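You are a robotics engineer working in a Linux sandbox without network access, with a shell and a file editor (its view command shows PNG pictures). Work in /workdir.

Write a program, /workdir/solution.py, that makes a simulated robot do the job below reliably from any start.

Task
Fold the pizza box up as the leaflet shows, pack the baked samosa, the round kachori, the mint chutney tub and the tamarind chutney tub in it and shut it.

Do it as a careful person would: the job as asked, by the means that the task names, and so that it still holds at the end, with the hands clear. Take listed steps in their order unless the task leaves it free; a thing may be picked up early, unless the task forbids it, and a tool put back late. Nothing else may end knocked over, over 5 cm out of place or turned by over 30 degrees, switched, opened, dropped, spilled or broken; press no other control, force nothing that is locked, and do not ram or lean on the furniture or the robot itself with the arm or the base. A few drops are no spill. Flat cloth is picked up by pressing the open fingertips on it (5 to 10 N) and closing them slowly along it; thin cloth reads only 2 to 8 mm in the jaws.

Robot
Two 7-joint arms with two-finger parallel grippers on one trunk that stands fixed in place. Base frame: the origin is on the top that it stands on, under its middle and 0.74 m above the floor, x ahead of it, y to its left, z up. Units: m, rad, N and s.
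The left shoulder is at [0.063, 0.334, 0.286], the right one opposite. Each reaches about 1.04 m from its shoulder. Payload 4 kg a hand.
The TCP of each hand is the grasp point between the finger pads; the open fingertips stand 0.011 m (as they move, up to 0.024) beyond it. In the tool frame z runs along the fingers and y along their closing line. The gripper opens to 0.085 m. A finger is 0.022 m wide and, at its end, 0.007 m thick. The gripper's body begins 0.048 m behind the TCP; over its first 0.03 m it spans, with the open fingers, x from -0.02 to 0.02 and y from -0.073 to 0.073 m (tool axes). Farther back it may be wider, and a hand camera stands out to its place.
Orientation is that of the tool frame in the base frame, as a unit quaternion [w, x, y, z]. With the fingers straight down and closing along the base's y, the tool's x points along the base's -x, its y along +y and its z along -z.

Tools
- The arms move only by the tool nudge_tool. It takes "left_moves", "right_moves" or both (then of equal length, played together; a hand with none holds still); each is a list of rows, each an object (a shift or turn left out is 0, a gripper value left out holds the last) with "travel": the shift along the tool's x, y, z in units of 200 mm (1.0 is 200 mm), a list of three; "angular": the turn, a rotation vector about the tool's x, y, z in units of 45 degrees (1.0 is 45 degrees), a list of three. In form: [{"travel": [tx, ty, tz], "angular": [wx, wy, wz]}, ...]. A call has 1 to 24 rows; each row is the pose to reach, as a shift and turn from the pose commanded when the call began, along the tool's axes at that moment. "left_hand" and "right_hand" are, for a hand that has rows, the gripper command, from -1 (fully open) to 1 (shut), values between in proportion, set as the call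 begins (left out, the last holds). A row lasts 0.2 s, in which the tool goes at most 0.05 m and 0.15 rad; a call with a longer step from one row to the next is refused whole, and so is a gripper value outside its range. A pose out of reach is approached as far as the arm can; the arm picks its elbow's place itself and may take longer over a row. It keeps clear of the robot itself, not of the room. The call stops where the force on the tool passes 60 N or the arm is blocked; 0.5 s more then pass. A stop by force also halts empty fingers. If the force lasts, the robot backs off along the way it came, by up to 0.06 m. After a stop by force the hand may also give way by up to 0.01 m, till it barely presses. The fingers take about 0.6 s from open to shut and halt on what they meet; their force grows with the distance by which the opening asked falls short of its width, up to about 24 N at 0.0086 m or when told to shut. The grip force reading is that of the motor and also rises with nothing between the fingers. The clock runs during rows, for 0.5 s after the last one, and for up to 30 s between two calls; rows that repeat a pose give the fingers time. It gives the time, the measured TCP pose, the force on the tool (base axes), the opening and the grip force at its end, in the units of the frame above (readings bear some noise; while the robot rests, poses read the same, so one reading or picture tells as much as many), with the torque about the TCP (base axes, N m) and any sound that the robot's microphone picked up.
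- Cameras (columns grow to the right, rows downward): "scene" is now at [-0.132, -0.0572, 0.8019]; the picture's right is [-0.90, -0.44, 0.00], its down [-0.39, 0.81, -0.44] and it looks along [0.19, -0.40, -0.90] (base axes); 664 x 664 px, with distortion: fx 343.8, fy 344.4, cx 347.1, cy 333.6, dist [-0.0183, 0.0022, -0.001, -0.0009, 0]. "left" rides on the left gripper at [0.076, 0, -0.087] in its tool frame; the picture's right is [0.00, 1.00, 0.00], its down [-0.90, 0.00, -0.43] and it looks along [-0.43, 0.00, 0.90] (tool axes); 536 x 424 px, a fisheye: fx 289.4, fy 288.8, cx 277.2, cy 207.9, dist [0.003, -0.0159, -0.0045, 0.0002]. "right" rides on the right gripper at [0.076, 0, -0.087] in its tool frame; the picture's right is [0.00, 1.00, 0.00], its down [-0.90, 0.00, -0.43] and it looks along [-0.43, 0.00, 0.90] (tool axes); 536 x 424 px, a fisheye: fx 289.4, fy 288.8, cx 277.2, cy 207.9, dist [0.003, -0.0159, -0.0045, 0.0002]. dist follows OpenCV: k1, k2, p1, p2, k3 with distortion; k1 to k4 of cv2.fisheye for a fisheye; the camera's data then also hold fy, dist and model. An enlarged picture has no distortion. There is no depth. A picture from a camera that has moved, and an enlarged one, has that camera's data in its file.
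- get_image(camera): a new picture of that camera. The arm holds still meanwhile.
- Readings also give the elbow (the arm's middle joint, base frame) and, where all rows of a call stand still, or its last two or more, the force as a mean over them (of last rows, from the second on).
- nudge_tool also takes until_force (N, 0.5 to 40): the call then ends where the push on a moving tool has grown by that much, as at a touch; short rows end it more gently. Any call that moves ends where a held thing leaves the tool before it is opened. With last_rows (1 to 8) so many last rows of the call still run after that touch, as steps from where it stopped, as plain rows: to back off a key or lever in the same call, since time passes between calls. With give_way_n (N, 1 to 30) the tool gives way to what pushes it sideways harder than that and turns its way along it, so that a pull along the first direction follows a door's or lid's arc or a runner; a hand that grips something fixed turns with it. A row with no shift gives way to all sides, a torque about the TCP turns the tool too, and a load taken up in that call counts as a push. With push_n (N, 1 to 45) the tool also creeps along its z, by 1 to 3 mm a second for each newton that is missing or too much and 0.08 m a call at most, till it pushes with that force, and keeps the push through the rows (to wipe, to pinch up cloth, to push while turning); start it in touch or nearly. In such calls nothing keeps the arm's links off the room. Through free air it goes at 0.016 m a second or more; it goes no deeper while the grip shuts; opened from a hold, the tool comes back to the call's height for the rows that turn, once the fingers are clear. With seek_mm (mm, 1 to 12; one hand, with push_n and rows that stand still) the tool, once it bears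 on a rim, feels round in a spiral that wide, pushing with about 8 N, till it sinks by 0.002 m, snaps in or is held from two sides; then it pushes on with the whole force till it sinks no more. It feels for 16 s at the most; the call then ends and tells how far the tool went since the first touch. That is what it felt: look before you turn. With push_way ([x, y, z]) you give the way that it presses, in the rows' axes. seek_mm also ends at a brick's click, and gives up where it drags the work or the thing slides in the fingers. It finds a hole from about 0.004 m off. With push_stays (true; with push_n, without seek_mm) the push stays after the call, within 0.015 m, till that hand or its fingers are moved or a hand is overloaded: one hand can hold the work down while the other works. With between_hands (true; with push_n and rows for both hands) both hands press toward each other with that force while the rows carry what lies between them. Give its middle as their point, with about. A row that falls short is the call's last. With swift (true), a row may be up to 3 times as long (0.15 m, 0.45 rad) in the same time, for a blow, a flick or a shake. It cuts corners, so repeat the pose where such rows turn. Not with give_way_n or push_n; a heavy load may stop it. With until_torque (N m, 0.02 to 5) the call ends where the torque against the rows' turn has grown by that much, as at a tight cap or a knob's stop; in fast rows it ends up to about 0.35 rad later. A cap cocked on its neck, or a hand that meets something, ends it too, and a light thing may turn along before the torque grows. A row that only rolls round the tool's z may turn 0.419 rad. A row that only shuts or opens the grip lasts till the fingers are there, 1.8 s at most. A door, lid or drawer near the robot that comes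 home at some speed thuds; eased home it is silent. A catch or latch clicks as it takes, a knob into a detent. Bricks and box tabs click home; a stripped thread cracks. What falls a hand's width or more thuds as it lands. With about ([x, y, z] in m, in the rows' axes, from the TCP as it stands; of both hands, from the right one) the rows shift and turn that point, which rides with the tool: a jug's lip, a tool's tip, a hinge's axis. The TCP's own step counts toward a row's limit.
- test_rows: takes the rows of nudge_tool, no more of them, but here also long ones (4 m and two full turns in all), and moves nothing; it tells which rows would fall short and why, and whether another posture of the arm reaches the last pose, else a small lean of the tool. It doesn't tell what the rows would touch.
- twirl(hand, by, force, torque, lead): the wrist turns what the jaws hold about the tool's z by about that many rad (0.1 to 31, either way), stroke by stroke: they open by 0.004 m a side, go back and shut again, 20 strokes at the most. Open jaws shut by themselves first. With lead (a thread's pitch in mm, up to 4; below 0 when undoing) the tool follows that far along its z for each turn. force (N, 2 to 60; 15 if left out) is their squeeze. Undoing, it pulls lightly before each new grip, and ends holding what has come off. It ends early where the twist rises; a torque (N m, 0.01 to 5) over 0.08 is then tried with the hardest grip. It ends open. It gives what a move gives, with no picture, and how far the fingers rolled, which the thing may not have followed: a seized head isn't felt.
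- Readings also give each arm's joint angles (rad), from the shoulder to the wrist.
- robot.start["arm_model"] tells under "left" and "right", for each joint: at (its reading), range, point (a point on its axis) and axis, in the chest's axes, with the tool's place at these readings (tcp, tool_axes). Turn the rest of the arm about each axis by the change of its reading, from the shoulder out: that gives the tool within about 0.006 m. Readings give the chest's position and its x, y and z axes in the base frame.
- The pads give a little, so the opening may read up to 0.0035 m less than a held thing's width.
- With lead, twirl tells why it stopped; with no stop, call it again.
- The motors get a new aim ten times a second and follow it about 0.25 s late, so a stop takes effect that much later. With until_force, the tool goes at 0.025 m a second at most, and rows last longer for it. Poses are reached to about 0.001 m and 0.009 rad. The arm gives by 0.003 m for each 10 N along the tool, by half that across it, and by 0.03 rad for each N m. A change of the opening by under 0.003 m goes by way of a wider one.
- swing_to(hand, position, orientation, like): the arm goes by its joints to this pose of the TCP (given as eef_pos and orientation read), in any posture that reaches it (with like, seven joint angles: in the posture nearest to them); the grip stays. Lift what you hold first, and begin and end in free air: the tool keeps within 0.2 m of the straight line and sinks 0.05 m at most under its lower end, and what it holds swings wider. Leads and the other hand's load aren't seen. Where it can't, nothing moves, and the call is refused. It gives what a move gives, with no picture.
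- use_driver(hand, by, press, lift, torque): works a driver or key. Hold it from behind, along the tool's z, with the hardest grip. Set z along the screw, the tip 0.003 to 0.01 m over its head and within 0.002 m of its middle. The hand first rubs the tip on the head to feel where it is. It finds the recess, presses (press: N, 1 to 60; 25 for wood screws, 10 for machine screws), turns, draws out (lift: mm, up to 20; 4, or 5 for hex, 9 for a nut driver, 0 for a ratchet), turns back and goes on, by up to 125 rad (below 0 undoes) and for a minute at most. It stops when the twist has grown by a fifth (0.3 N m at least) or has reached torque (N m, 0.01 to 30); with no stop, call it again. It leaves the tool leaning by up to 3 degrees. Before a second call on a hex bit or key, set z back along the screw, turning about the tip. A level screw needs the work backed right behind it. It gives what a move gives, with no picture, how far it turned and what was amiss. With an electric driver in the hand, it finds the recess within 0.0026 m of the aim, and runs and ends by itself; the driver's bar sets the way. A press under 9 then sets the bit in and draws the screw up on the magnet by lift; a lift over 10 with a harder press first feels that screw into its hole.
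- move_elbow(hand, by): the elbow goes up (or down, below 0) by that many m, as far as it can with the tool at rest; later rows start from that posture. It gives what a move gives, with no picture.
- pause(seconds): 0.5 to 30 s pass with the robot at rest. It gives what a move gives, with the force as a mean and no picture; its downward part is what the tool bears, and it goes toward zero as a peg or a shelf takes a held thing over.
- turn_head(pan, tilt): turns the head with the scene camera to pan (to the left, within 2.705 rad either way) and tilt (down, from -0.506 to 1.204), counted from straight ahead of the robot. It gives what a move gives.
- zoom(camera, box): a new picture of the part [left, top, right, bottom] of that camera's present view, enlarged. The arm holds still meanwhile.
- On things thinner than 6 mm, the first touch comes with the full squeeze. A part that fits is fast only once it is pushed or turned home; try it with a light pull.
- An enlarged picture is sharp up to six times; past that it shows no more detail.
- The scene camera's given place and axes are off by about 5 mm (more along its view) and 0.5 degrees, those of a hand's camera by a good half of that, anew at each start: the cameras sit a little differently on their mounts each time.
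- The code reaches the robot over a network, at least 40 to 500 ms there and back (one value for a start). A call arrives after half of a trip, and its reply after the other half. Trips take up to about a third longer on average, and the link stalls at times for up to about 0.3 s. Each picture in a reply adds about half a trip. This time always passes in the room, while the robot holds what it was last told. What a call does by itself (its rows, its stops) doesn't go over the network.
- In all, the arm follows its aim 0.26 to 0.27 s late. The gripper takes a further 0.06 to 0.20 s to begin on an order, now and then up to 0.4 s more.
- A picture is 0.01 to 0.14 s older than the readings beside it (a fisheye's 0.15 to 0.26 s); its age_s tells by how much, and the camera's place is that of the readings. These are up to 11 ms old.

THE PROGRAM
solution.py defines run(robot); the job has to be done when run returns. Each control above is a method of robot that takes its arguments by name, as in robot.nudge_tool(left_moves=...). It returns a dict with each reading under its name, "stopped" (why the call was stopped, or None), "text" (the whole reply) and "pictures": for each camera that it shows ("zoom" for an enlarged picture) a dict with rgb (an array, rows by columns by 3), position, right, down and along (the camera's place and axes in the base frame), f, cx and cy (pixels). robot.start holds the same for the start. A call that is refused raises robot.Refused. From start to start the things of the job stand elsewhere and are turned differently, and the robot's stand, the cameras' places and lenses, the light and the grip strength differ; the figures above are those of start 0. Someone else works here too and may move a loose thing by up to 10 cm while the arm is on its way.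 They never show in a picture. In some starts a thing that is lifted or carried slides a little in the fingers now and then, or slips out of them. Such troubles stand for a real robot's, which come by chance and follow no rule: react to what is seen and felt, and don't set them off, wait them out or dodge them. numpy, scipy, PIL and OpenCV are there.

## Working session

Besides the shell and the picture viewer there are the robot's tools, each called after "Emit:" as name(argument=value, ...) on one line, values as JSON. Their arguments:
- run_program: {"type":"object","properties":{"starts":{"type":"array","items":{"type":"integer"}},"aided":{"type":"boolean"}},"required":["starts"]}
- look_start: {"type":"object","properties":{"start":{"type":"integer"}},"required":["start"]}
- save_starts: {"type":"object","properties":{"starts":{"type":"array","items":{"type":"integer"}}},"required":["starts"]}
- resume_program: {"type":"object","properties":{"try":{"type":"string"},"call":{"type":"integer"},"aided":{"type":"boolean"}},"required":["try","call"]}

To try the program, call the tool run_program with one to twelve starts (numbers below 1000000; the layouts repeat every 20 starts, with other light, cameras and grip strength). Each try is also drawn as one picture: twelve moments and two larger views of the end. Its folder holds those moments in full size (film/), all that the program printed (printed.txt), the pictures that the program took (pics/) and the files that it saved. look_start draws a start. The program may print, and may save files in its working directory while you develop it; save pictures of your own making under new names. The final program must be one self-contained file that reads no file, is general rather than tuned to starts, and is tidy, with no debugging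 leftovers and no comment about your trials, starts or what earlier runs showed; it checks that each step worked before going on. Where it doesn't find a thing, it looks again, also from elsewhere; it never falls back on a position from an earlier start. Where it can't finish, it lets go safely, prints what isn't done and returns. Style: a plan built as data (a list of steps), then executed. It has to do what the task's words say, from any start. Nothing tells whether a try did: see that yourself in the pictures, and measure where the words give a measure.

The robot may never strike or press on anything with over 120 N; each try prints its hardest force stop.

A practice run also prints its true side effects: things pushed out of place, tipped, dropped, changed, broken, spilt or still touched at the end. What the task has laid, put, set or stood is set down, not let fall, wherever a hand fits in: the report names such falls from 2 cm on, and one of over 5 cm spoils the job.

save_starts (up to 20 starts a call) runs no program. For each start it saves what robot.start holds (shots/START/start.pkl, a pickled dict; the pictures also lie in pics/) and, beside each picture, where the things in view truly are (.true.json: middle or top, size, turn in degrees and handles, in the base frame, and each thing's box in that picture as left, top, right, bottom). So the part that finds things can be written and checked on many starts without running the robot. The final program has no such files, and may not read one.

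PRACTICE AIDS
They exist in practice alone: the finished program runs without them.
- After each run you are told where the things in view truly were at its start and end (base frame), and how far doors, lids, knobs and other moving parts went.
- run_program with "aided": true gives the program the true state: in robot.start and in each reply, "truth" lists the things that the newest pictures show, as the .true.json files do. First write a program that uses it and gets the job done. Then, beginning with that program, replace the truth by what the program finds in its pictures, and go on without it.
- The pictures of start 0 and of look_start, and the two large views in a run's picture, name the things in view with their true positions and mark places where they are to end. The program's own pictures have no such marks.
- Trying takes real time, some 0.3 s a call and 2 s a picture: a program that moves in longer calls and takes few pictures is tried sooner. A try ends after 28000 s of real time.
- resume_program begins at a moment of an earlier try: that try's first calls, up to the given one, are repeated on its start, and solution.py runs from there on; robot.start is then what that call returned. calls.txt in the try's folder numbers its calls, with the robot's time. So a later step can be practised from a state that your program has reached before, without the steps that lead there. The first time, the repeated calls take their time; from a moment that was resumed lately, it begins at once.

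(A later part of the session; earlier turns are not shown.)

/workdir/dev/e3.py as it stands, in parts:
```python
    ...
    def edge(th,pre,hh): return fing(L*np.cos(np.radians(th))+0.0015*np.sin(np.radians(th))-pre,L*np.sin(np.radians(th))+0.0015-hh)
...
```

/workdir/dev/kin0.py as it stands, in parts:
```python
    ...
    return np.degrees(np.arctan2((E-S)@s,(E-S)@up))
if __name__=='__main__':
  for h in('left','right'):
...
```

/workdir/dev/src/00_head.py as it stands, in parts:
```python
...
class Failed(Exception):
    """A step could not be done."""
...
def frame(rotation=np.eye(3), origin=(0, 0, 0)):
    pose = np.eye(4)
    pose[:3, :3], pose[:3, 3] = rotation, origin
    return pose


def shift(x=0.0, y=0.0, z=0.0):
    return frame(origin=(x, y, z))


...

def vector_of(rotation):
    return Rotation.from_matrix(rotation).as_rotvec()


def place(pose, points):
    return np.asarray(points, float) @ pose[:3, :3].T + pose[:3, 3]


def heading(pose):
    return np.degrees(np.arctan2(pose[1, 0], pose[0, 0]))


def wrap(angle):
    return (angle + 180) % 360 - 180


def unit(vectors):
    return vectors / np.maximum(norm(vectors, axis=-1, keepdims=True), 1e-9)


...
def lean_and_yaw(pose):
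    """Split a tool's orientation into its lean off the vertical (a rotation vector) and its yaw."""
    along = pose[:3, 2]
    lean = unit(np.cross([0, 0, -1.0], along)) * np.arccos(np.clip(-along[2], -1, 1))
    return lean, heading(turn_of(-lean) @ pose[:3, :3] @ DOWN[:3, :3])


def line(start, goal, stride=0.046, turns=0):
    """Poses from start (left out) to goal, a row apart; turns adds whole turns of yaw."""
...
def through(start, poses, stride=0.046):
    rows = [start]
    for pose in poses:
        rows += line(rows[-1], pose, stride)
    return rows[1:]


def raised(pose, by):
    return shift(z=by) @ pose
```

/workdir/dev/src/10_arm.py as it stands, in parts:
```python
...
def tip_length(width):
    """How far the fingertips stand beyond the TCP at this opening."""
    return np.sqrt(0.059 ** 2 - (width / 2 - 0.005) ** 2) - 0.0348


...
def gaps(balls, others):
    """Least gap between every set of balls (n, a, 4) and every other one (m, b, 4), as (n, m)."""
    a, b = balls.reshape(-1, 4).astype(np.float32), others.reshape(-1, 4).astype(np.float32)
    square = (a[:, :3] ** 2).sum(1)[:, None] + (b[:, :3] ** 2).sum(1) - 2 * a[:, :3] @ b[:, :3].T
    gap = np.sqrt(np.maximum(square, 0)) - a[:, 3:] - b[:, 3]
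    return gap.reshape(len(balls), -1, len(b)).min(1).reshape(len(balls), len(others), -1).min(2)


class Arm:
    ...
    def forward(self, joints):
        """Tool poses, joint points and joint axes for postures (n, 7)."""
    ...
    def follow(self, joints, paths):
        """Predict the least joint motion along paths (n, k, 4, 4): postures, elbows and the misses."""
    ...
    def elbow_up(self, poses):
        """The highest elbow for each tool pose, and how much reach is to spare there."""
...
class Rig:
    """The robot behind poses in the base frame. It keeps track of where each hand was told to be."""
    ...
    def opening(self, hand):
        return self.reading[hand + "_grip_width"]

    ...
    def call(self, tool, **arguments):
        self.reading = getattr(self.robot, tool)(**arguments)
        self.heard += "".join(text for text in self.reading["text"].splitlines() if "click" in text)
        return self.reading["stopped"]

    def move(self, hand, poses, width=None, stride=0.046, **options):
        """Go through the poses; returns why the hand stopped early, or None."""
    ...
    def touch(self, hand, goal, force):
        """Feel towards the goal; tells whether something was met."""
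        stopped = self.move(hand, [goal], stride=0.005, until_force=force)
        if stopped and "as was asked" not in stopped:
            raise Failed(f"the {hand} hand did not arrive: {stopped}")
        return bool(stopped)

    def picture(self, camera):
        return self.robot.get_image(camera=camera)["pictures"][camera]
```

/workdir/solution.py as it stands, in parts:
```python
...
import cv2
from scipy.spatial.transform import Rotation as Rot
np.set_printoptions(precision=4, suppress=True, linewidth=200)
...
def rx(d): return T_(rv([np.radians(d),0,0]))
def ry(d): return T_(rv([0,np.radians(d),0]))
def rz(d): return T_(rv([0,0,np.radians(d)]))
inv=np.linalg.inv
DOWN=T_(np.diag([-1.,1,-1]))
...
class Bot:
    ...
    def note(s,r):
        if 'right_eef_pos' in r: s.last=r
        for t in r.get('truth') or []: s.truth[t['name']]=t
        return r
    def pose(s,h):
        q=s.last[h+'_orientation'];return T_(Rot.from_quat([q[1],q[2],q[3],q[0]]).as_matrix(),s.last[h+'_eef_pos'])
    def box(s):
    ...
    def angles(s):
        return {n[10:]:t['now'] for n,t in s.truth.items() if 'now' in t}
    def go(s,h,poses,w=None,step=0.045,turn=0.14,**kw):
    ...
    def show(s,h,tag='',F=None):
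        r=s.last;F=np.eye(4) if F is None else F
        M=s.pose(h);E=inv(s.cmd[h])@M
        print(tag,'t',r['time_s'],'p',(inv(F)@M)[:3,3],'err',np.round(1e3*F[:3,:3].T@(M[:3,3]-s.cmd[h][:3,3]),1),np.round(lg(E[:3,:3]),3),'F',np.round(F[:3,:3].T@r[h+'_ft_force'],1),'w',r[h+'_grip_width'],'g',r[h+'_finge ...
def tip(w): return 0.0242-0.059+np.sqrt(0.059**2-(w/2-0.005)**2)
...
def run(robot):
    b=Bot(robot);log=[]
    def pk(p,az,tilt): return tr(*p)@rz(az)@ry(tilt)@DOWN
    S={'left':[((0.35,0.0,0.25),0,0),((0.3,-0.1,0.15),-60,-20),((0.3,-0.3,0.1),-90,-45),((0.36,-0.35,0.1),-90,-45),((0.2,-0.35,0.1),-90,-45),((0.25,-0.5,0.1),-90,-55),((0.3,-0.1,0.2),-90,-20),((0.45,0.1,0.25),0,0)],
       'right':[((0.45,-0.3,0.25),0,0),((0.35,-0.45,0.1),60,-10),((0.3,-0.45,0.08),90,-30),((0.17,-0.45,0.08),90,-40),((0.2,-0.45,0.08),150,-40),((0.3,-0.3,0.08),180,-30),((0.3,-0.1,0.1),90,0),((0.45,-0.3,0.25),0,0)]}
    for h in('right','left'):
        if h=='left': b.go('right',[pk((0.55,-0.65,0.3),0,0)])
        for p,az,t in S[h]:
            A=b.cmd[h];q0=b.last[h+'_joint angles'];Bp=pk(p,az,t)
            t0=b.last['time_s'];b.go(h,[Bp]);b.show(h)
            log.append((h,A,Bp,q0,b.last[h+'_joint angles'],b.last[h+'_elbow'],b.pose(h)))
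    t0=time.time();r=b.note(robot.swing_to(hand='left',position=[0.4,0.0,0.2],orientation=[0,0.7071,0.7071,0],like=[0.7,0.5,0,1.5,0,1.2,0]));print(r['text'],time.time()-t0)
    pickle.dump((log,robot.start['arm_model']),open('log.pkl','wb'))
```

View /workdir/my/a.png

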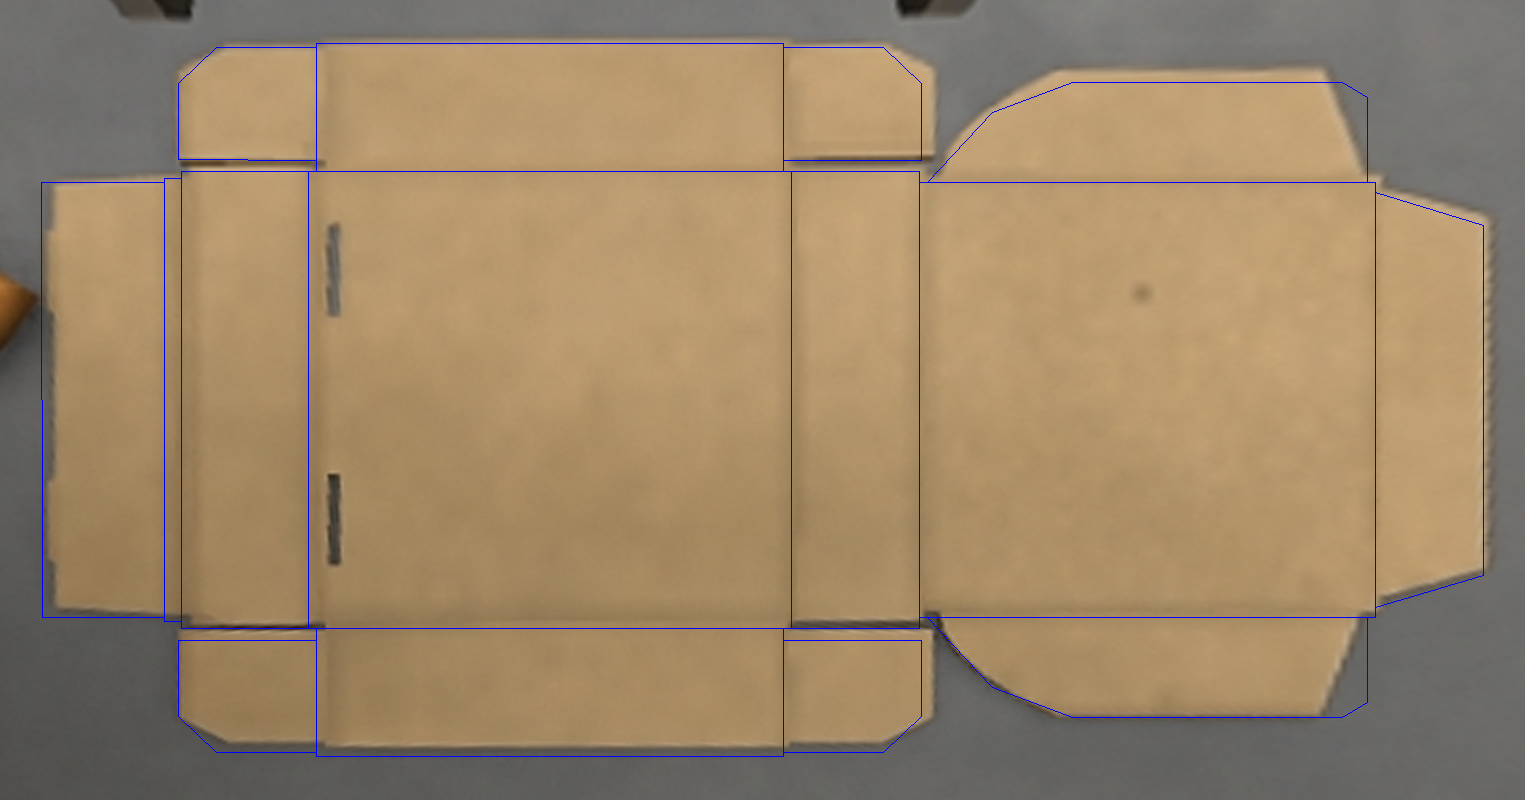

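```bash
cd /workdir && cat > dev/src/20_box.py <<'EOF'


# ---------------------------------------------------------------- the box
# The box's frame lies on the counter under the floor's middle, with y towards the lid. A panel's
# frame lies in the middle of its crease, with x out to its free edge and z out of its inner face.

CARD = 0.003
Panel = namedtuple("Panel", "parent crease outline")


def mirrored(*corners):
    return np.array(list(corners) + [(x, -y) for x, y in reversed(corners)])


def make_panels():
    ear = np.array([(0, -0.023), (0.058, -0.023), (0.058, 0.012), (0.042, 0.023), (0, 0.023)])
    wing = np.array([(0, -0.084), (0.0424, -0.068), (0.0424, 0.037), (0.036, 0.053), (0.026, 0.067), (0, 0.085)])
    panels = {
        "floor": Panel(None, shift(z=CARD / 2), mirrored((-0.0915, 0.0965), (0.0915, 0.0965))),
        "front wall": Panel("floor", shift(y=-0.0965) @ rz(-90), mirrored((0, 0.0915), (0.051, 0.0915))),
        "wall top": Panel("front wall", shift(0.051), mirrored((0, 0.088), (0.0067, 0.088))),
        "inner wall": Panel("wall top", shift(0.0067), mirrored((0, 0.088), (0.046, 0.0855))),
        "back wall": Panel("floor", shift(y=0.0965) @ rz(90), mirrored((0, 0.0915), (0.0512, 0.0915))),
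        "lid": Panel("back wall", shift(0.0512), mirrored((0, 0.087), (0.1826, 0.087))),
        "flap": Panel("lid", shift(0.1826), mirrored((0, 0.0826), (0.043, 0.0706))),
    }
    for name, s in (("right", 1), ("left", -1)):
        side = name + " side"
        panels[side] = Panel("floor", shift(s * 0.0915) @ rz(90 - s * 90), mirrored((0, 0.0935), (0.050, 0.0935)))
        for end, e in (("front", -s), ("back", s)):
            panels[f"{name} {end} ear"] = Panel(side, shift(0.025, e * 0.0935) @ rz(e * 90), ear * (1, -e))
        panels[name + " wing"] = Panel("lid", shift(0.0913, -s * 0.087) @ rz(-s * 90), wing * (1, -s))
    return panels


PANELS = make_panels()


def length_of(name):
    return PANELS[name].outline[:, 0].max()


class Box:
    """Where the box lies and how far each panel is folded."""

    def __init__(self, pose, angles=()):
        self.pose, self.angles = pose, {**dict.fromkeys(PANELS, 0.0), **dict(angles)}

    def folded(self, angles):
        return Box(self.pose, {**self.angles, **angles})

    def panels(self):
        poses = {None: self.pose}
        for name, panel in PANELS.items():
            poses[name] = poses[panel.parent] @ panel.crease @ ry(-self.angles[name])
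        return {name: poses[name] for name in PANELS}

    def crease(self, name):
        """The panel's frame as it would be if it were not folded."""
        return self.panels()[name] @ ry(self.angles[name])

    def distance(self, points, skip=()):
        nearest = np.full(points.shape[:-1], np.inf)
        for name, pose in self.panels().items():
            if name not in skip:
                local, outline = place(inv(pose), points), PANELS[name].outline
                beyond = local[..., :2] - np.clip(local[..., :2], outline.min(0), outline.max(0))
                nearest = np.minimum(nearest, np.sqrt((beyond ** 2).sum(-1) + local[..., 2] ** 2) - CARD / 2)
        return nearest
EOF
cat > dev/src/50_plan.py <<'EOF'


# ---------------------------------------------------------------- choosing hands and routes

Way = namedtuple("Way", "cost style poses")          # one way for a hand to do its part of a step
Choice = namedtuple("Choice", "score hand way balls")
Stance = namedtuple("Stance", "pose joints balls")
ROOMY = 0.03                                         # a gap beyond which more room is of no use


def ways(path, styles):
    """The ways along path(*style) for all combinations of styles, each a dict of value: cost."""
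    return [Way(sum(options[value] for options, value in zip(styles, style)), style, np.array(path(*style)))
            for style in itertools.product(*styles)]


class Planner:
    """Finds which hand does what, and collision-free routes there."""

    def __init__(self, rig, scene):
        self.rig, self.scene = rig, scene

    def room(self, hand, balls, skip=(), box=None):
        """Least gap of each posture (..., b, 4) from all but the other arm; pads may touch the work."""
        centres, radii = balls[..., :3], balls[..., 3]
        gap = self.scene.distance(centres, skip) - radii
        work = np.minimum((box or self.scene.box).distance(centres, skip), centres[..., 2]) - radii
        gap[..., 4:] = np.minimum(gap, work + 0.012)[..., 4:]
        fixed = np.r_[TRUNK, self.rig.arms[OTHER[hand]].stub]
        own = self.rig.arms[hand].stub
        gap[..., :-2] = np.minimum(gap[..., :-2], gaps(balls[..., :-2, :].reshape(-1, 1, 4), fixed[None])
                                   .reshape(gap[..., :-2].shape))
        gap[..., :-10] = np.minimum(gap[..., :-10], gaps(balls[..., :-10, :].reshape(-1, 1, 4), own[None])
                                    .reshape(gap[..., :-10].shape))
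        return gap.min(-1)

    def rank(self, hand, options, width, skip=(), box=None, keep=40):
        """The best of the ways that this hand can reach with room to spare."""
        arm, poses = self.rig.arms[hand], np.array([way.poses for way in options])
        elbows, spare = arm.elbow_up(poses)
        reached = np.flatnonzero(spare.min(1) > 0.005)
        if not len(reached):
            return []
        balls = arm.balls(poses[reached], elbows[reached], width)
        room = self.room(hand, balls, skip, box).min(1)
        choices = [Choice(min(gap, ROOMY) + min(spare[i].min(), ROOMY) / 2 - options[i].cost, hand, options[i], body)
                   for i, gap, body in zip(reached, room, balls) if gap > 0.006]
        return sorted(choices, key=lambda choice: -choice.score)[:keep]

    def pairs(self, work, width, holds, skip=(), box=None):
        """(score, worker's choice, holder's choice) for all that go together, the best first."""
        found = []
        for hand in HANDS:
            workers = self.rank(hand, work, width, skip, box, keep=24)
            holders = workers and self.rank(OTHER[hand], holds, 0.0, box=box, keep=300)
            if holders:
                bodies = np.array([choice.balls[-1] for choice in holders])
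                for worker in workers:
                    apart = gaps(worker.balls, bodies).min(0)
                    scores = np.minimum(apart, ROOMY) + [choice.score for choice in holders]
                    found += [(worker.score + scores[i], worker, holders[i])
                              for i in np.argsort(-np.where(apart > 0.012, scores, -1))[:2] if apart[i] > 0.012]
        return sorted(found, key=lambda pair: -pair[0])

    def stance(self, hand):
        return Stance(self.rig.aim[hand], self.rig.joints(hand), self.rig.balls(hand))

    def route(self, hand, stance, poses, width, other, load=0.0):
        """Rows from a stance to poses[0] after which the other poses can follow, and the last stance.

        load is how far something held hangs below the TCP. Without such rows the result is None.
        """
        arm, start, goal = self.rig.arms[hand], stance.pose, poses[0]
        tail, routes = through(goal, poses[1:], 0.1), []
        for height, bow in ((0, 0), (0.16, 0), (0.16, 0.12), (0.30, 0), (0.30, 0.12), (0.40, 0)):
            top = [raised(pose, max(0, height - pose[2, 3])) for pose in (start, goal)]
            for turns in (0, -np.sign(wrap(lean_and_yaw(goal)[1] - lean_and_yaw(start)[1]))):
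                across = line(*top, 0.036 if bow else 0.046, turns)
                arch = bow * np.sin(np.linspace(0, np.pi, len(across) + 1))[1:]
                routes.append((line(start, top[0]) if top[0][2, 3] > start[2, 3] else [])
                              + [shift(out) @ pose for out, pose in zip(arch, across)]
                              + (line(top[1], goal) if top[1][2, 3] > goal[2, 3] else []))
        longest = max(map(len, routes))
        paths = np.array([rows + [goal] * (longest - len(rows)) + tail for rows in routes])
        joints, elbows, misses = arm.follow(stance.joints, paths)
        balls = arm.balls(paths, elbows, width)
        moving = balls[:, :longest]
        pads = moving[:, :, :4, :3] - (0, 0, load)
        near = np.minimum(self.scene.box.distance(pads), self.scene.distance(pads)) - (0.03 if load else 0.012)
        gap = np.minimum(self.room(hand, moving), near.min(-1) + 0.01)
        apart = gaps(balls.reshape(-1, *balls.shape[2:]), other[None]).reshape(len(routes), -1)
        gap = np.minimum(gap - np.minimum(gap[:, :1] - 0.012, 0), apart[:, :longest]).min(1)
        slack = (arm.limits[:, 1] - np.abs(joints))[..., [0, 2, 4, 6]].min(2)
        good = ((misses.max(1) < 0.004) & (gap > 0.008) & (apart.min(1) > 0.004)
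                & (slack[:, longest - 1:].min(1) > 0.15) & (np.abs(np.diff(joints, axis=1)).max((1, 2)) < 0.5))
        if not good.any():
            return None
        merit = np.minimum(gap, ROOMY) + 0.02 * np.minimum(slack.min(1), 0.5) - [0.0004 * len(rows) for rows in routes]
        best = np.argmax(np.where(good, merit, -np.inf))
        return routes[best], Stance(poses[-1], joints[best, -1], balls[best, -1])

    def parkings(self, hand, stance, other):
        """Routes to places high up on the hand's own side."""
        side = 1 if hand == "left" else -1
        for x, y in ((0.42, 0.30), (0.38, 0.55), (0.25, 0.72), (0.50, 0.12)):
            for yaw in (0, 90 * side, -90 * side):
                pose = shift(x, side * y, 0.32) @ rz(yaw) @ DOWN
                found = self.route(hand, stance, [pose], self.rig.width[hand], other)
                if found:
                    yield found
                    break

    def approach(self, hand, poses, width, load=0.0):
        """Moves (hand, rows) that bring a hand to poses[0], with the other making way if it has to."""
        own, other = self.stance(hand), self.stance(OTHER[hand])
        for rows, aside in itertools.chain([(None, other)], self.parkings(OTHER[hand], other, own.balls)):
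            found = self.route(hand, own, poses, width, aside.balls, load)
            if found:
                yield [(OTHER[hand], rows)] * bool(rows) + [(hand, found[0])], found[1], aside
EOF
cat > dev/src/60_job.py <<'EOF'


# ---------------------------------------------------------------- the hands at work

HOLD_DEPTH = 0.014               # how far the holding hand aims below its touch: about 30 N


def back_face(crease, u, z, width, lean, stoop, flip):
    """The tool with the back of one finger facing a crease, its lowest corner u out and z up from it."""
    return (crease @ shift(u, 0, z) @ rx(lean) @ ry(-stoop)
            @ shift(width / 2 + PAD_THICK, PAD_HALF * np.sign(lean), tip_length(width)) @ rz(90 * flip) @ DOWN)


def hold_ways(box, spots):
    """Ways to press shut fingers on these spots (x, y): cost of the box's floor."""
    def path(spot, azimuth, tilt):
        pose = (box.pose @ shift(*spot, CARD) @ rz(azimuth) @ ry(tilt) @ DOWN
                @ shift(-PAD_HALF, 0, -tip_length(0)))
        return [raised(pose, 0.075), raised(pose, 0.012), pose]
    return ways(path, [spots, dict.fromkeys(range(0, 360, 30), 0), {15: 0, 27: 0.001, 37: 0.003, 46: 0.005, 55: 0.009}])


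LEANS = {0: 0, 12: 0.004, -12: 0.004, 24: 0.012, -24: 0.012}
FLIPS = {1: 0, -1: 0}


class Job:
    """The steps of the job. Each one checks its own result and raises Failed if it went wrong."""

    def __init__(self, robot):
        self.rig = Rig(robot)
        self.scene = Scene(self.rig)
        self.planner = Planner(self.rig, self.scene)
        self.holder = None

    @property
    def box(self):
        return self.scene.box

    def travel(self, moves, widths):
        for hand, rows in moves:
            self.rig.go(hand, rows, widths.get(hand), stride=0.05)

    def lift_elbow(self, hand):
        best = self.rig.arms[hand].elbow_up(self.rig.pose(hand))[0]
        if best[2] - self.rig.reading[hand + "_elbow"][2] > 0.02:
            self.rig.call("move_elbow", hand=hand, by=float(best[2] - self.rig.reading[hand + "_elbow"][2]))

    def let_go(self):
        if self.holder:
            hand, self.holder = self.holder, None
            self.rig.go(hand, [raised(self.rig.aim[hand], HOLD_DEPTH + 0.075)], stride=0.025)
            self.lift_elbow(hand)

    def press(self, hand, poses):
        """Land the holding hand on the floor of the box, which follows the fingertips' slight drift."""
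        rig = self.rig
        rig.go(hand, [poses[1]], stride=0.03)
        if not rig.touch(hand, raised(poses[2], -0.008), 4):
            raise Failed("the box's floor was not felt")
        self.holder, first = hand, rig.pose(hand)
        rig.go(hand, [raised(rig.aim[hand], -HOLD_DEPTH)] * 2, stride=0.007)
        tips = [place(pose, (PAD_HALF, 0, tip_length(0))) for pose in (first, rig.pose(hand))]
        self.box.pose = shift(*(tips[1] - tips[0])[:2]) @ self.box.pose

    def team_up(self, path, styles, width, spots, skip=()):
        """One hand holds the box down and the other goes to the start of a path. Returns it and its style."""
        planner, work = self.planner, ways(path, styles)
        if self.holder:
            hand, other = OTHER[self.holder], planner.stance(self.holder)
            tip = place(inv(self.box.pose) @ other.pose, (0, 0, tip_length(0)))[:2]
            if min(norm(tip - spot) for spot in spots) < 0.025:
                for choice in planner.rank(hand, work, width, skip, keep=8):
                    if choice.score > 0.03 and gaps(choice.balls, other.balls[None]).min() > 0.015:
                        found = planner.route(hand, planner.stance(hand), choice.way.poses, width, other.balls)
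                        if found:
                            self.travel([(hand, found[0])], {hand: width})
                            return hand, choice.way.style
        self.let_go()
        for _, worker, holder in planner.pairs(work, width, hold_ways(self.box, spots), skip)[:16]:
            for moves, holding, aside in itertools.islice(planner.approach(holder.hand, holder.way.poses, 0.0), 2):
                found = planner.route(worker.hand, aside, worker.way.poses, width, holding.balls)
                if found:
                    self.travel(moves, {holder.hand: 0.0})
                    self.press(holder.hand, holder.way.poses)
                    self.travel([(worker.hand, found[0])], {worker.hand: width})
                    return worker.hand, worker.way.style
        raise Failed("the hands have no room for this")

    def catch_edge(self, hand, finger, reach, preload):
        """Set a fingertip on the counter beside a flat panel and lean it on the edge.

        finger(u, z) is the tool's pose. Returns the offsets of u and z that keep this touch.
        """
        rig = self.rig
        rig.go(hand, [finger(reach + 0.010, 0.008)], stride=0.035)
        if not rig.touch(hand, finger(reach + 0.010, -0.010), 2.5):
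            raise Failed("the counter was not felt")
        down = rig.aim[hand][2, 3] - finger(reach, 0)[2, 3] + 0.001
        if not rig.touch(hand, finger(reach - 0.012, down), 5):
            raise Failed("the panel's edge was not felt")
        inward = unit(finger(0, 0)[:3, 3] - finger(1, 0)[:3, 3])
        rest = (finger(reach, down)[:3, 3] - rig.aim[hand][:3, 3]) @ inward
        return rest - preload, down

    def fold_side(self, name):
        """Raise a side wall and press it right over, so that it springs back to about upright."""
        rig, reach = self.rig, length_of(name)

        def finger(style, u, z):
            return back_face(self.box.crease(name) @ shift(y=style[0]), u, z, 0.0, *style[1:])

        def on_arc(style, angle, radius=0.041):
            return finger(style, radius * cos(angle) + 0.0015 * sin(angle), radius * sin(angle) - 0.0015 * cos(angle))

        def path(*style):
            return [finger(style, reach + 0.01, 0.08), finger(style, reach + 0.01, 0), on_arc(style, 90),
                    on_arc(style, 175), raised(on_arc(style, 90), 0.05)]

        along = {0: 0, 0.03: 0.002, -0.03: 0.002, 0.06: 0.006, -0.06: 0.006}
        spots = {(x, y): 0.02 * abs(y) for x in (-0.02, 0.02) for y in (-0.07, -0.04, 0, 0.04, 0.07)}
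        ears = [name.replace("side", end + " ear") for end in ("front", "back")]
        hand, style = self.team_up(path, [along, LEANS, {0: 0, 10: 0.006, 20: 0.016}, FLIPS], 0.0, spots, [name] + ears)
        inward, down = self.catch_edge(hand, lambda u, z: finger(style, u, z), reach, 0.006)
        self.note("caught", hand, inward, down)
        lifted = [finger(style, reach * cos(a) + inward * share, reach * sin(a) + down - sink)
                  for a, share, sink in ((0, 1, 0), (0, 1, 0), (5, 1, 0), (12, 1, 0.001), (20, 1, 0.002),
                                         (30, 0.8, 0.003), (42, 0.5, 0.004), (55, 0.3, 0.004), (70, 0.2, 0.004))]
        rig.go(hand, lifted)
        self.note("lifted", hand)
        if rig.force(hand) @ self.box.crease(name)[:3, 0] < 1.8:
            rig.go(hand, [path(*style)[-1]])
            raise Failed("its edge slipped off the finger")
        rig.go(hand, [on_arc(style, a, r) for a, r in ((88, 0.045), (105, 0.044), (120, 0.043), (135, 0.042),
                                                       (150, 0.041), (163, 0.041), (175, 0.041), (180, 0.041))])
        self.note("crushed", hand)
        rig.go(hand, [on_arc(style, a, 0.043) for a in range(168, 55, -12)] + [finger(style, 0.03, 0.1)])
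        self.box.angles[name] = 85.0
        self.note("released", hand)

    def fold_ear(self, name):
        """Sweep an ear round against its side wall, so that it springs back to about square."""
        rig = self.rig

        def finger(style, angle, rise=0.0):
            azimuth, tilt, yaw = style
            normal = place(self.box.crease(name) @ ry(-angle), (0, 0, 1)) - place(self.box.crease(name), (0, 0, 0))
            turn = frame(self.box.pose[:3, :3]) @ rz(azimuth) @ ry(tilt) @ rz(yaw - azimuth) @ DOWN
            thick = PAD_HALF * abs(normal @ turn[:3, 0]) + 0.011 * abs(normal @ turn[:3, 1]) + CARD / 2
            spot = place(self.box.crease(name) @ ry(-angle), (0.036, PANELS[name].outline[-1, 1], -thick))
            return shift(*spot) @ shift(z=rise) @ turn @ shift(z=0.012 - tip_length(0))

        def path(*style):
            return [finger(style, -22, 0.05), finger(style, -22), finger(style, 45), finger(style, 110),
                    finger(style, 180), finger(style, 70, 0.05)]

        end = 1 if "front" in name else -1
        spots = {(x, end * y): 0 for x in (-0.04, 0, 0.04) for y in (0, 0.035, 0.07)}
        styles = [dict.fromkeys(range(0, 360, 45), 0), {0: 0, 12: 0.004, 24: 0.012}, dict.fromkeys(range(0, 360, 90), 0)]
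        hand, style = self.team_up(path, styles, 0.0, spots, [name])
        rig.go(hand, [finger(style, a) for a in (-22, 0, 20, 40, 60, 80, 100, 120, 140, 160, 175, 186, 186)], stride=0.03)
        self.note("swept", hand)
        rig.go(hand, [finger(style, a) for a in (165, 145, 125, 105, 85, 65)] + [finger(style, 65, 0.05)], stride=0.03)
        self.box.angles[name] = 85.0
        self.note("released", hand)

    def roll_front(self):
        """Raise the front wall, roll the inner wall over it and pinch both till the tabs click."""
        rig, width, reach = self.rig, 0.036, 0.1037

        def finger(style, u, z):
            return back_face(self.box.crease("front wall") @ shift(y=style[0]), u, z, width, style[1], 0, style[2])

        def path(*style):
            return [finger(style, reach + 0.01, 0.08), finger(style, reach + 0.01, 0), finger(style, 0.07, 0.07),
                    finger(style, 0, 0.1), finger(style, -0.038, 0.05), finger(style, -0.03, 0.02),
                    finger(style, -0.03, 0.09)]

        spots = {(x, y): 0.02 * abs(x) for x in (-0.04, 0, 0.04) for y in (0, 0.025, 0.05)}
        hand, style = self.team_up(path, [{0: 0}, LEANS, FLIPS], width, spots, ["front wall", "wall top", "inner wall"])
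        inward, down = self.catch_edge(hand, lambda u, z: finger(style, u, z), reach, 0.003)
        self.note("caught", hand, inward, down)
        lifted = [finger(style, reach * cos(a) + inward * share, reach * sin(a) + down - sink)
                  for a, share, sink in ((0, 1, 0), (3, 1, 0), (7, 1, 0.001), (13, 1, 0.002), (20, 0.8, 0.003),
                                         (30, 0.6, 0.004), (42, 0.4, 0.005), (55, 0.2, 0.006))]
        rig.go(hand, lifted)
        self.note("lifted", hand)
        rig.go(hand, [finger(style, 0.095 * cos(a), 0.095 * sin(a)) for a in (70, 80, 90)])
        self.note("up", hand)
        rig.go(hand, [finger(style, -0.004 - r * sin(a), 0.054 + r * cos(a))
                      for a, r in ((15, 0.040), (35, 0.038), (55, 0.036), (75, 0.034), (90, 0.033))])
        self.note("over", hand)
        rig.go(hand, [finger(style, -0.037, 0.04), finger(style, -0.035, 0.025)], stride=0.008)
        self.note("down", hand)
        middle = finger(style, -0.0035 - width / 2 - PAD_THICK, 0.022)
        rig.go(hand, [middle] * 4, width=0.0, stride=0.004)
        self.note("pinched", hand)
        rig.go(hand, [middle] * 3, width=0.03)
        self.note("opened", hand)
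        rig.go(hand, [raised(middle, 0.07)])
        self.box.angles.update({"front wall": 90.0, "wall top": 90.0, "inner wall": 90.0})
        self.note("released", hand)
EOF
cat > dev/aid.py <<'EOF'


# ---------------------------------------------------------------- development only
import time
np.set_printoptions(precision=4, suppress=True, linewidth=220)
SHORT = {"left lid wing": "left wing", "right lid wing": "right wing", "lid flap": "flap"}
TRUTH = {}


def absorb(reply):
    for thing in reply.get("truth") or []:
        TRUTH[thing["name"]] = thing


def true_box():
    b = TRUTH["pizza box"]
    return Box(shift(*b["centre"][:2]) @ rz(b["yaw"]),
               {SHORT.get(n[10:], n[10:]): t["now"] for n, t in TRUTH.items() if n.startswith("pizza box ") and "now" in t})


def brief(name):
    return "".join(word[0] for word in name.split())


def note(self, tag, hand=None, *extra):
    if hand:
        absorb(self.rig.robot.get_image(camera=hand))
    b, t = true_box(), TRUTH["pizza box"]
    text = " ".join(f"{brief(n)}={a:.0f}" for n, a in b.angles.items() if abs(a) > 1.5)
    off = inv(self.box.pose) @ b.pose
    line_ = f"{self.rig.reading['time_s']:.0f}s {tag}: {text} | off {off[:2,3]*1000} {heading(off):.1f} tilt {t['tilt']}"
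    if hand:
        line_ += f" F {(self.box.pose[:3,:3].T @ self.rig.force(hand)).round(1)} H {self.rig.force(OTHER[hand])[2]} w {self.rig.opening(hand)}"
    print(line_, *[np.round(e, 4) for e in extra], self.rig.heard)
    self.rig.heard = ""


Job.note = note
_team = Job.team_up


def team(self, *a, **k):
    t0 = time.process_time()
    r = _team(self, *a, **k)
    p = inv(self.box.pose) @ self.rig.pose(self.holder)
    print("  team", r, "holder", place(p, (0, 0, 0.024)).round(3), (-p[:3, 2]).round(2), "cpu %.1f" % (time.process_time() - t0))
    return r


Job.team_up = team
EOF
cat > dev/truescene.py <<'EOF'


class Scene:
    def __init__(self, rig):
        absorb(rig.robot.start)
        for cam in ("scene", "left", "right"):
            if len(TRUTH) < 99: absorb(rig.robot.get_image(camera=cam))
        self.box = true_box()
        pts = [t["centre"] for n, t in TRUTH.items() if not n.startswith("pizza box") and "centre" in t and t["size"][0] < 0.1]
        self.pts = np.array(pts + [(9, 9, 9)])

    def distance(self, points, skip=()):
        return norm(points[..., None, :] - self.pts, axis=-1).min(-1) - 0.033
EOF
cat > dev/x.sh <<'EOF'
#!/bin/bash
# dev/x.sh files... : experiment build
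cd /workdir; cat dev/src/[0-6]*.py "$@" > solution.py; python3 -m py_compile solution.py
EOF
chmod +x dev/x.sh
cat > dev/e6.py <<'EOF'


def run(robot):
    job = Job(robot)
    def sync():
        job.scene.box = true_box()
    for n in ("right side", "left side"):
        job.fold_side(n); sync()
    for n in ("right back ear", "left back ear", "right front ear", "left front ear"):
        job.fold_ear(n); sync()
    job.roll_front()
EOF
cat > dev/fake.py <<'EOF'
# kinematic stand-in for the robot: checks code paths and planning without the simulator
import pickle, json, glob, sys
import numpy as np
class Fake:
    class Refused(Exception): pass
    def __init__(s, S, start):
        s.S=S; s.start=pickle.load(open(f'/workdir/shots/{start}/start.pkl','rb')); s.r=dict(s.start); s.rows=0
        s.truth=[t for f in glob.glob(f'/workdir/shots/{start}/pics/*.true.json') for t in json.load(open(f))['things']]
        s.start['truth']=s.truth; s.rig=S['Rig'](s); s.aim=dict(s.rig.aim); s.q={h:s.rig.joints(h) for h in S['HANDS']}
        for h in s.q: s.set(h,s.aim[h])
        s.start=dict(s.r,truth=s.truth)
    def set(s,h,P):
        S=s.S;arm=s.rig.arms[h]
        q,e,m=arm.follow(s.q[h],np.array([[P,P]]));s.q[h]=q[0,-1];s.aim[h]=P
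        if m[0,-1]>0.006: print('   fake: miss',h,m[0,-1].round(3),s.q[h].round(2))
        x,y,z,w=S['Rotation'].from_matrix(P[:3,:3]).as_quat()
        s.r.update({h+'_eef_pos':list(P[:3,3]),h+'_orientation':[w,x,y,z],h+'_joint angles':list(s.q[h]),h+'_elbow':list(e[0,-1])})
    def nudge_tool(s,**k):
        S=s.S;stopped=None
        for h in S['HANDS']:
            rows=k.get(h+'_moves')
            if not rows: continue
            assert len(rows)<=24
            A=s.aim[h];last=A
            if 'until_force' in k: rows=rows[:max(1,int(len(rows)*0.55))];stopped="changed by as much as was asked; row's line"
            for r in rows:
                P=A@S['frame'](S['turn_of'](np.array(r['angular'])*np.pi/4),np.array(r['travel'])*0.2)
                D=np.linalg.inv(last)@P
                assert np.linalg.norm(D[:3,3])<=0.0501 and np.linalg.norm(S['vector_of'](D[:3,:3]))<=0.1501,(D,)
                s.set(h,P);last=P;s.r['time_s']+=0.2
            F=s.force(h);s.r[h+'_ft_force']=list(F)
        s.r['time_s']+=0.8
        return dict(s.r,stopped=stopped,text='')
    def force(s,h): return np.zeros(3)
    def move_elbow(s,hand,by):
        arm=s.rig.arms[hand];P=s.aim[hand];q=s.q[hand]
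        for i in range(60):
            pose,pts,ax=arm.forward(q[None]);J=np.concatenate([np.cross(ax[0],pose[0,:3,3]-pts[0]),ax[0]],1).T
            n=np.linalg.svd(J)[2][-1];dz=np.cross(ax[0,:3],pts[0,3]-pts[0,:3])[:,2]@n[:3]
            q=arm.follow(q+np.clip(dz*3,-0.05,0.05)*n,np.array([[P]]))[0][0,0]
        s.q[hand]=q;s.set(hand,P);s.r['time_s']+=2
        return dict(s.r,stopped=None,text='')
    def pause(s,seconds): return dict(s.r,stopped=None,text='')
    def get_image(s,camera): return dict(truth=s.truth,pictures={camera:s.start['pictures'][camera]})
if __name__=='__main__':
    S={};exec(open('/workdir/solution.py').read().replace('< 1.8','< -9').replace('job.scene.box = true_box()','pass'),S)
    S['Job'].note=lambda *a:None
    for st in sys.argv[1:]:
        S['TRUTH'].clear();f=Fake(S,st);print('start',st)
        try: S['run'](f)
        except S['Failed'] as e: print('FAILED',e)
        print('time',f.r['time_s'])
EOF
dev/x.sh dev/aid.py dev/truescene.py dev/e6.py && time python3 dev/fake.py 3 13 11
```

```text
start 3
  team ('right', (0, 0, 0, 1)) holder [-0.015  0.078 -0.014] [0.23 0.39 0.89] cpu 2.1
  team ('left', (-0.06, 12, 0, 1)) holder [ 0.029 -0.045 -0.012] [ 0.22 -0.13  0.97] cpu 15.4
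  team ('left', (0, 0, 0)) holder [-0.032 -0.075 -0.014] [ 0.39 -0.23  0.89] cpu 1.9
  team ('left', (0, 0, 0)) holder [-0.032 -0.075 -0.014] [ 0.39 -0.23  0.89] cpu 0.4
  team ('right', (0, 12, 0)) holder [ 0.     0.046 -0.012] [0.   0.26 0.97] cpu 2.6
FAILED the hands have no room for this
time 119.60000000000065
start 13
  team ('left', (0, 12, 0, 1)) holder [-0.028  0.075 -0.014] [-0.39  0.23  0.89] cpu 4.5
  team ('right', (0, 0, 0, 1)) holder [ 0.015 -0.078 -0.014] [-0.23 -0.39  0.89] cpu 1.7
FAILED the hands have no room for this
time 63.600000000000186
start 11
  team ('right', (-0.03, 12, 0, 1)) holder [ 0.029  0.075 -0.012] [0.22 0.13 0.97] cpu 6.8
FAILED the hands have no room for this
time 30.799999999999958
real	0m33.156s
user	1m0.069s
sys	0m0.850s
```

```bash
cd /workdir && cat > dev/e6.py <<'EOF'


def run(robot):
    job = Job(robot)
    def do(f, *a):
        try:
            f(*a)
        except Failed as e:
            print("FAILED", a, e)
        job.scene.box = true_box()
    for n in ("right side", "left side"):
        do(job.fold_side, n)
    for n in ("right back ear", "left back ear", "right front ear", "left front ear"):
        do(job.fold_ear, n)
EOF
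dev/x.sh dev/aid.py dev/truescene.py dev/e6.py
```

```text
(no output)
```

Emit:
run_program(starts=[3], aided=true)

```text
start 3: the program ran to its end; ended at 86 s after 38 calls; force stops 2, the hardest at 70 N; side effects: none; picture: runs/016_start3/film.png
truly, at the start (base frame, m): pizza box middle [0.246, -0.214, 0.002], turned -4.0 degrees; baked samosa middle [0.037, 0.167, 0.013], turned -169.0 degrees; pizza box inside top [0.246, -0.212, 0.003], turned -4.0 degrees; round kachori middle [0.287, 0.276, 0.014], turned 102.0 degrees; mint chutney tub middle [0.167, 0.204, 0.016], turned -11.0 degrees; tamarind chutney tub middle [0.356, 0.193, 0.016], turned -114.0 degrees; pizza box right lid wing middle [0.369, 0.021, 0.002], turned to 0.0 degrees (shut 90.0, open 0.0); pizza box right back ear middle [0.371, -0.1, 0.002], turned to 0.0 degrees (shut 90.0, open 0.0); pizza box lid middle [0.262, 0.025, 0.002], turned to 0.0 degrees (shut 90.0, open 0.0); pizza box back wall middle [0.254, -0.092, 0.002], turned to -0.0 degrees (shut 90.0, open 0.0); pizza box lid flap middle [0.27, 0.137, 0.002], turned to 0.0 degrees (shut 90.0, open 0.0); pizza box right side middle [0.363, -0.222, 0.002], turned to 0.0 degrees (shut 90.0, open 0.0); pizza box left lid wing middle [0.156, 0.036, 0.002], turned to 0.0 degrees (shut 90.0, open 0.0); pizza box left back ear middle [0.137, -0.084, 0.002], turned to 0.0 degrees (shut 90.0, open 0.0); pink cone lid middle [0.295, 0.425, 0.01], turned 90.0 degrees; brown cone lid middle [0.295, 0.515, 0.01], turned 90.0 degrees
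truly, at the end (base frame, m): pizza box middle [0.235, -0.212, 0.002], turned -6.0 degrees; baked samosa middle [0.037, 0.167, 0.013], turned -169.0 degrees; pizza box inside top [0.235, -0.21, 0.003], turned -6.0 degrees; round kachori middle [0.287, 0.276, 0.014], turned 102.0 degrees; mint chutney tub middle [0.167, 0.204, 0.016], turned -11.0 degrees; tamarind chutney tub middle [0.356, 0.193, 0.016], turned -114.0 degrees; pizza box right front ear middle [0.339, -0.345, 0.002], turned to 0.0 degrees (shut 90.0, open 0.0); pizza box left side middle [0.118, -0.201, 0.002], turned to 0.1 degrees (shut 90.0, open 0.0); pizza box back wall middle [0.247, -0.09, 0.002], turned to 0.0 degrees (shut 90.0, open 0.0); pizza box right side middle [0.351, -0.224, 0.002], turned to 1.2 degrees (shut 90.0, open 0.0); pizza box left back ear middle [0.13, -0.08, 0.002], turned to 0.1 degrees (shut 90.0, open 0.0); pizza box front wall middle [0.223, -0.334, 0.002], turned to 0.0 degrees (shut 90.0, open 0.0); pizza box wall top middle [0.22, -0.363, 0.002], turned to -0.0 degrees (shut 90.0, open 0.0); pizza box left front ear middle [0.106, -0.323, 0.002], turned to 0.0 degrees (shut 90.0, open 0.0); pizza box inner wall middle [0.217, -0.391, 0.002], turned to -0.0 degrees (shut 90.0, open 0.0); pizza box right back ear middle [0.363, -0.102, 0.003], turned to 1.2 degrees (shut 90.0, open 0.0)
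truly, parts that move: pizza box right lid wing turns from 90 (shut) to 0 (open) degrees: 0 at the start, 0 to 0 on the way, 0 at the end; pizza box right back ear turns from 90 (shut) to 0 (open) degrees: 0 at the start, 0 to 1.2 on the way, 1.2 at the end; pizza box lid turns from 90 (shut) to 0 (open) degrees: 0 at the start, -0.1 to 0 on the way, -0 at the end; pizza box back wall turns from 90 (shut) to 0 (open) degrees: -0 at the start, -0 to 0.1 on the way, 0 at the end; pizza box lid flap turns from 90 (shut) to 0 (open) degrees: 0 at the start, 0 to 0 on the way, 0 at the end; pizza box right side turns from 90 (shut) to 0 (open) degrees: 0 at the start, 0 to 1.2 on the way, 1.2 at the end; pizza box left lid wing turns from 90 (shut) to 0 (open) degrees: 0 at the start, 0 to 0 on the way, 0 at the end; pizza box left back ear turns from 90 (shut) to 0 (open) degrees: 0 at the start, 0 to 0.1 on the way, 0.1 at the end
  team ('right', (0, 0, 0, 1)) holder [-0.013  0.079  0.007] [0.23 0.4  0.89] cpu 1.0
FAILED ('right side',) the panel's edge was not felt
  team ('left', (-0.06, 0, 0, 1)) holder [ 0.031 -0.044  0.005] [ 0.22 -0.13  0.97] cpu 4.5
FAILED ('left side',) the counter was not felt
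  team ('left', (0, 0, 0)) holder [ 0.031 -0.044  0.005] [ 0.22 -0.13  0.97] cpu 0.4
FAILED ('right back ear',) the left hand did not arrive: stopped in row 3 (left hand): the force on the tool passed its limit at 60 N (the readings are from after the stop); the commanded pose is now the measured one
  team ('left', (0, 0, 90)) holder [ 0.031 -0.044  0.005] [ 0.22 -0.13  0.97] cpu 0.5
FAILED ('left back ear',) the left hand did not arrive: stopped in row 3 (left hand): the force on the tool passed its limit at 70 N (the readings are from after the stop); the commanded pose is now the measured one
  team ('right', (45, 0, 0)) holder [-0.04   0.011  0.006] [0.   0.26 0.97] cpu 1.5
82s swept:  | off [-11.7113   1.9852] -2.0 tilt 0 F [-0.4  0.1 -0.3] H 23.9 w 0.0 
84s released:  | off [-11.7113   1.9852] -2.0 tilt 0 F [-0.1 -0.  -0.3] H 24.1 w 0.0 
FAILED ('left front ear',) the hands have no room for this
```

```bash
cd /workdir; cat $(ls -d runs/* | tail -1)/printed.txt
```

```text
  team ('right', (0, 0, 0, 1)) holder [-0.013  0.079  0.007] [0.23 0.4  0.89] cpu 1.0
FAILED ('right side',) the panel's edge was not felt
  team ('left', (-0.06, 0, 0, 1)) holder [ 0.031 -0.044  0.005] [ 0.22 -0.13  0.97] cpu 4.5
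FAILED ('left side',) the counter was not felt
  team ('left', (0, 0, 0)) holder [ 0.031 -0.044  0.005] [ 0.22 -0.13  0.97] cpu 0.4
FAILED ('right back ear',) the left hand did not arrive: stopped in row 3 (left hand): the force on the tool passed its limit at 60 N (the readings are from after the stop); the commanded pose is now the measured one
  team ('left', (0, 0, 90)) holder [ 0.031 -0.044  0.005] [ 0.22 -0.13  0.97] cpu 0.5
FAILED ('left back ear',) the left hand did not arrive: stopped in row 3 (left hand): the force on the tool passed its limit at 70 N (the readings are from after the stop); the commanded pose is now the measured one
  team ('right', (45, 0, 0)) holder [-0.04   0.011  0.006] [0.   0.26 0.97] cpu 1.5
82s swept:  | off [-11.7113   1.9852] -2.0 tilt 0 F [-0.4  0.1 -0.3] H 23.9 w 0.0 
84s released:  | off [-11.7113   1.9852] -2.0 tilt 0 F [-0.1 -0.  -0.3] H 24.1 w 0.0 
FAILED ('left front ear',) the hands have no room for this
```

```bash
cd /workdir && cat runs/016_start3/calls.txt | head -30 | tr '\n' ';'; python3 - <<'EOF'
import re
p='/workdir/dev/src/10_arm.py';s=open(p).read()
s=s.replace('''        """Feel towards the goal; tells whether something was met."""
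        stopped = self.move(hand, [goal], stride=0.005, until_force=force)
''','''        """Feel towards the goal; tells whether something was met. The aim runs ahead of the hand."""
        ahead = shift(*0.008 * unit(goal[:3, 3] - self.aim[hand][:3, 3])) @ goal
        stopped = self.move(hand, [ahead], stride=0.0035, until_force=force)
''')
open(p,'w').write(s)
EOF
cat >> dev/aid.py <<'EOF'
_call = Rig.call
COUNT = [0]


def call(self, tool, **k):
    t0 = time.time()
    r = _call(self, tool, **k)
    hand = k.get("hand") or ("left" if "left_moves" in k else "right")
    B = true_box().pose if "pizza box" in TRUTH else np.eye(4)
    p = inv(B) @ self.pose(hand)
    with open("log.txt", "a") as f:
        print(f"{self.reading['time_s']:.1f} rt{time.time()-t0:.1f} {tool[:5]} {hand[0]} n{len(k.get(hand+'_moves',[]))} {k.get('until_force','')}",
              "tip", (1000 * place(p, (0, 0, tip_length(self.opening(hand))))).round(1), "F", (B[:3, :3].T @ self.force(hand)).round(1),
              "O", (B[:3, :3].T @ self.force(OTHER[hand])).round(1), "w", self.opening(hand), (r or "")[:70], file=f)
    return r


Rig.call = call
EOF
cat > dev/e6.py <<'EOF'


def run(robot):
    job = Job(robot)
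    def do(f, *a):
        f(*a)
        job.scene.box = true_box()
    try:
        for n in ("right side", "left side"):
            do(job.fold_side, n)
        for n in ("right back ear", "left back ear", "right front ear", "left front ear"):
            do(job.fold_ear, n)
    except Failed as e:
        print("FAILED", e)
        job.note("end", "right")
EOF
dev/x.sh dev/aid.py dev/truescene.py dev/e6.py
```

```text
1 0.1 s get_image;2 0.2 s get_image;3 0.3 s get_image;4 4.5 s nudge_tool;5 9.3 s nudge_tool;6 14.1 s nudge_tool;7 15.2 s nudge_tool;8 16.2 s nudge_tool;9 17.4 s nudge_tool;10 22.6 s nudge_tool;11 23.8 s nudge_tool;12 25.2 s nudge_tool;13 26.8 s nudge_tool;14 28.4 s nudge_tool;15 37.0 s nudge_tool;16 41.2 s nudge_tool;17 42.4 s nudge_tool;18 43.6 s nudge_tool;19 44.8 s nudge_tool;20 50.0 s nudge_tool;21 51.2 s nudge_tool;22 52.5 s nudge_tool;23 57.4 s nudge_tool;24 58.5 s nudge_tool;25 63.2 s nudge_tool;26 64.4 s nudge_tool;27 66.1 s nudge_tool;28 69.6 s nudge_tool;29 72.0 s nudge_tool;30 73.2 s nudge_tool;
```

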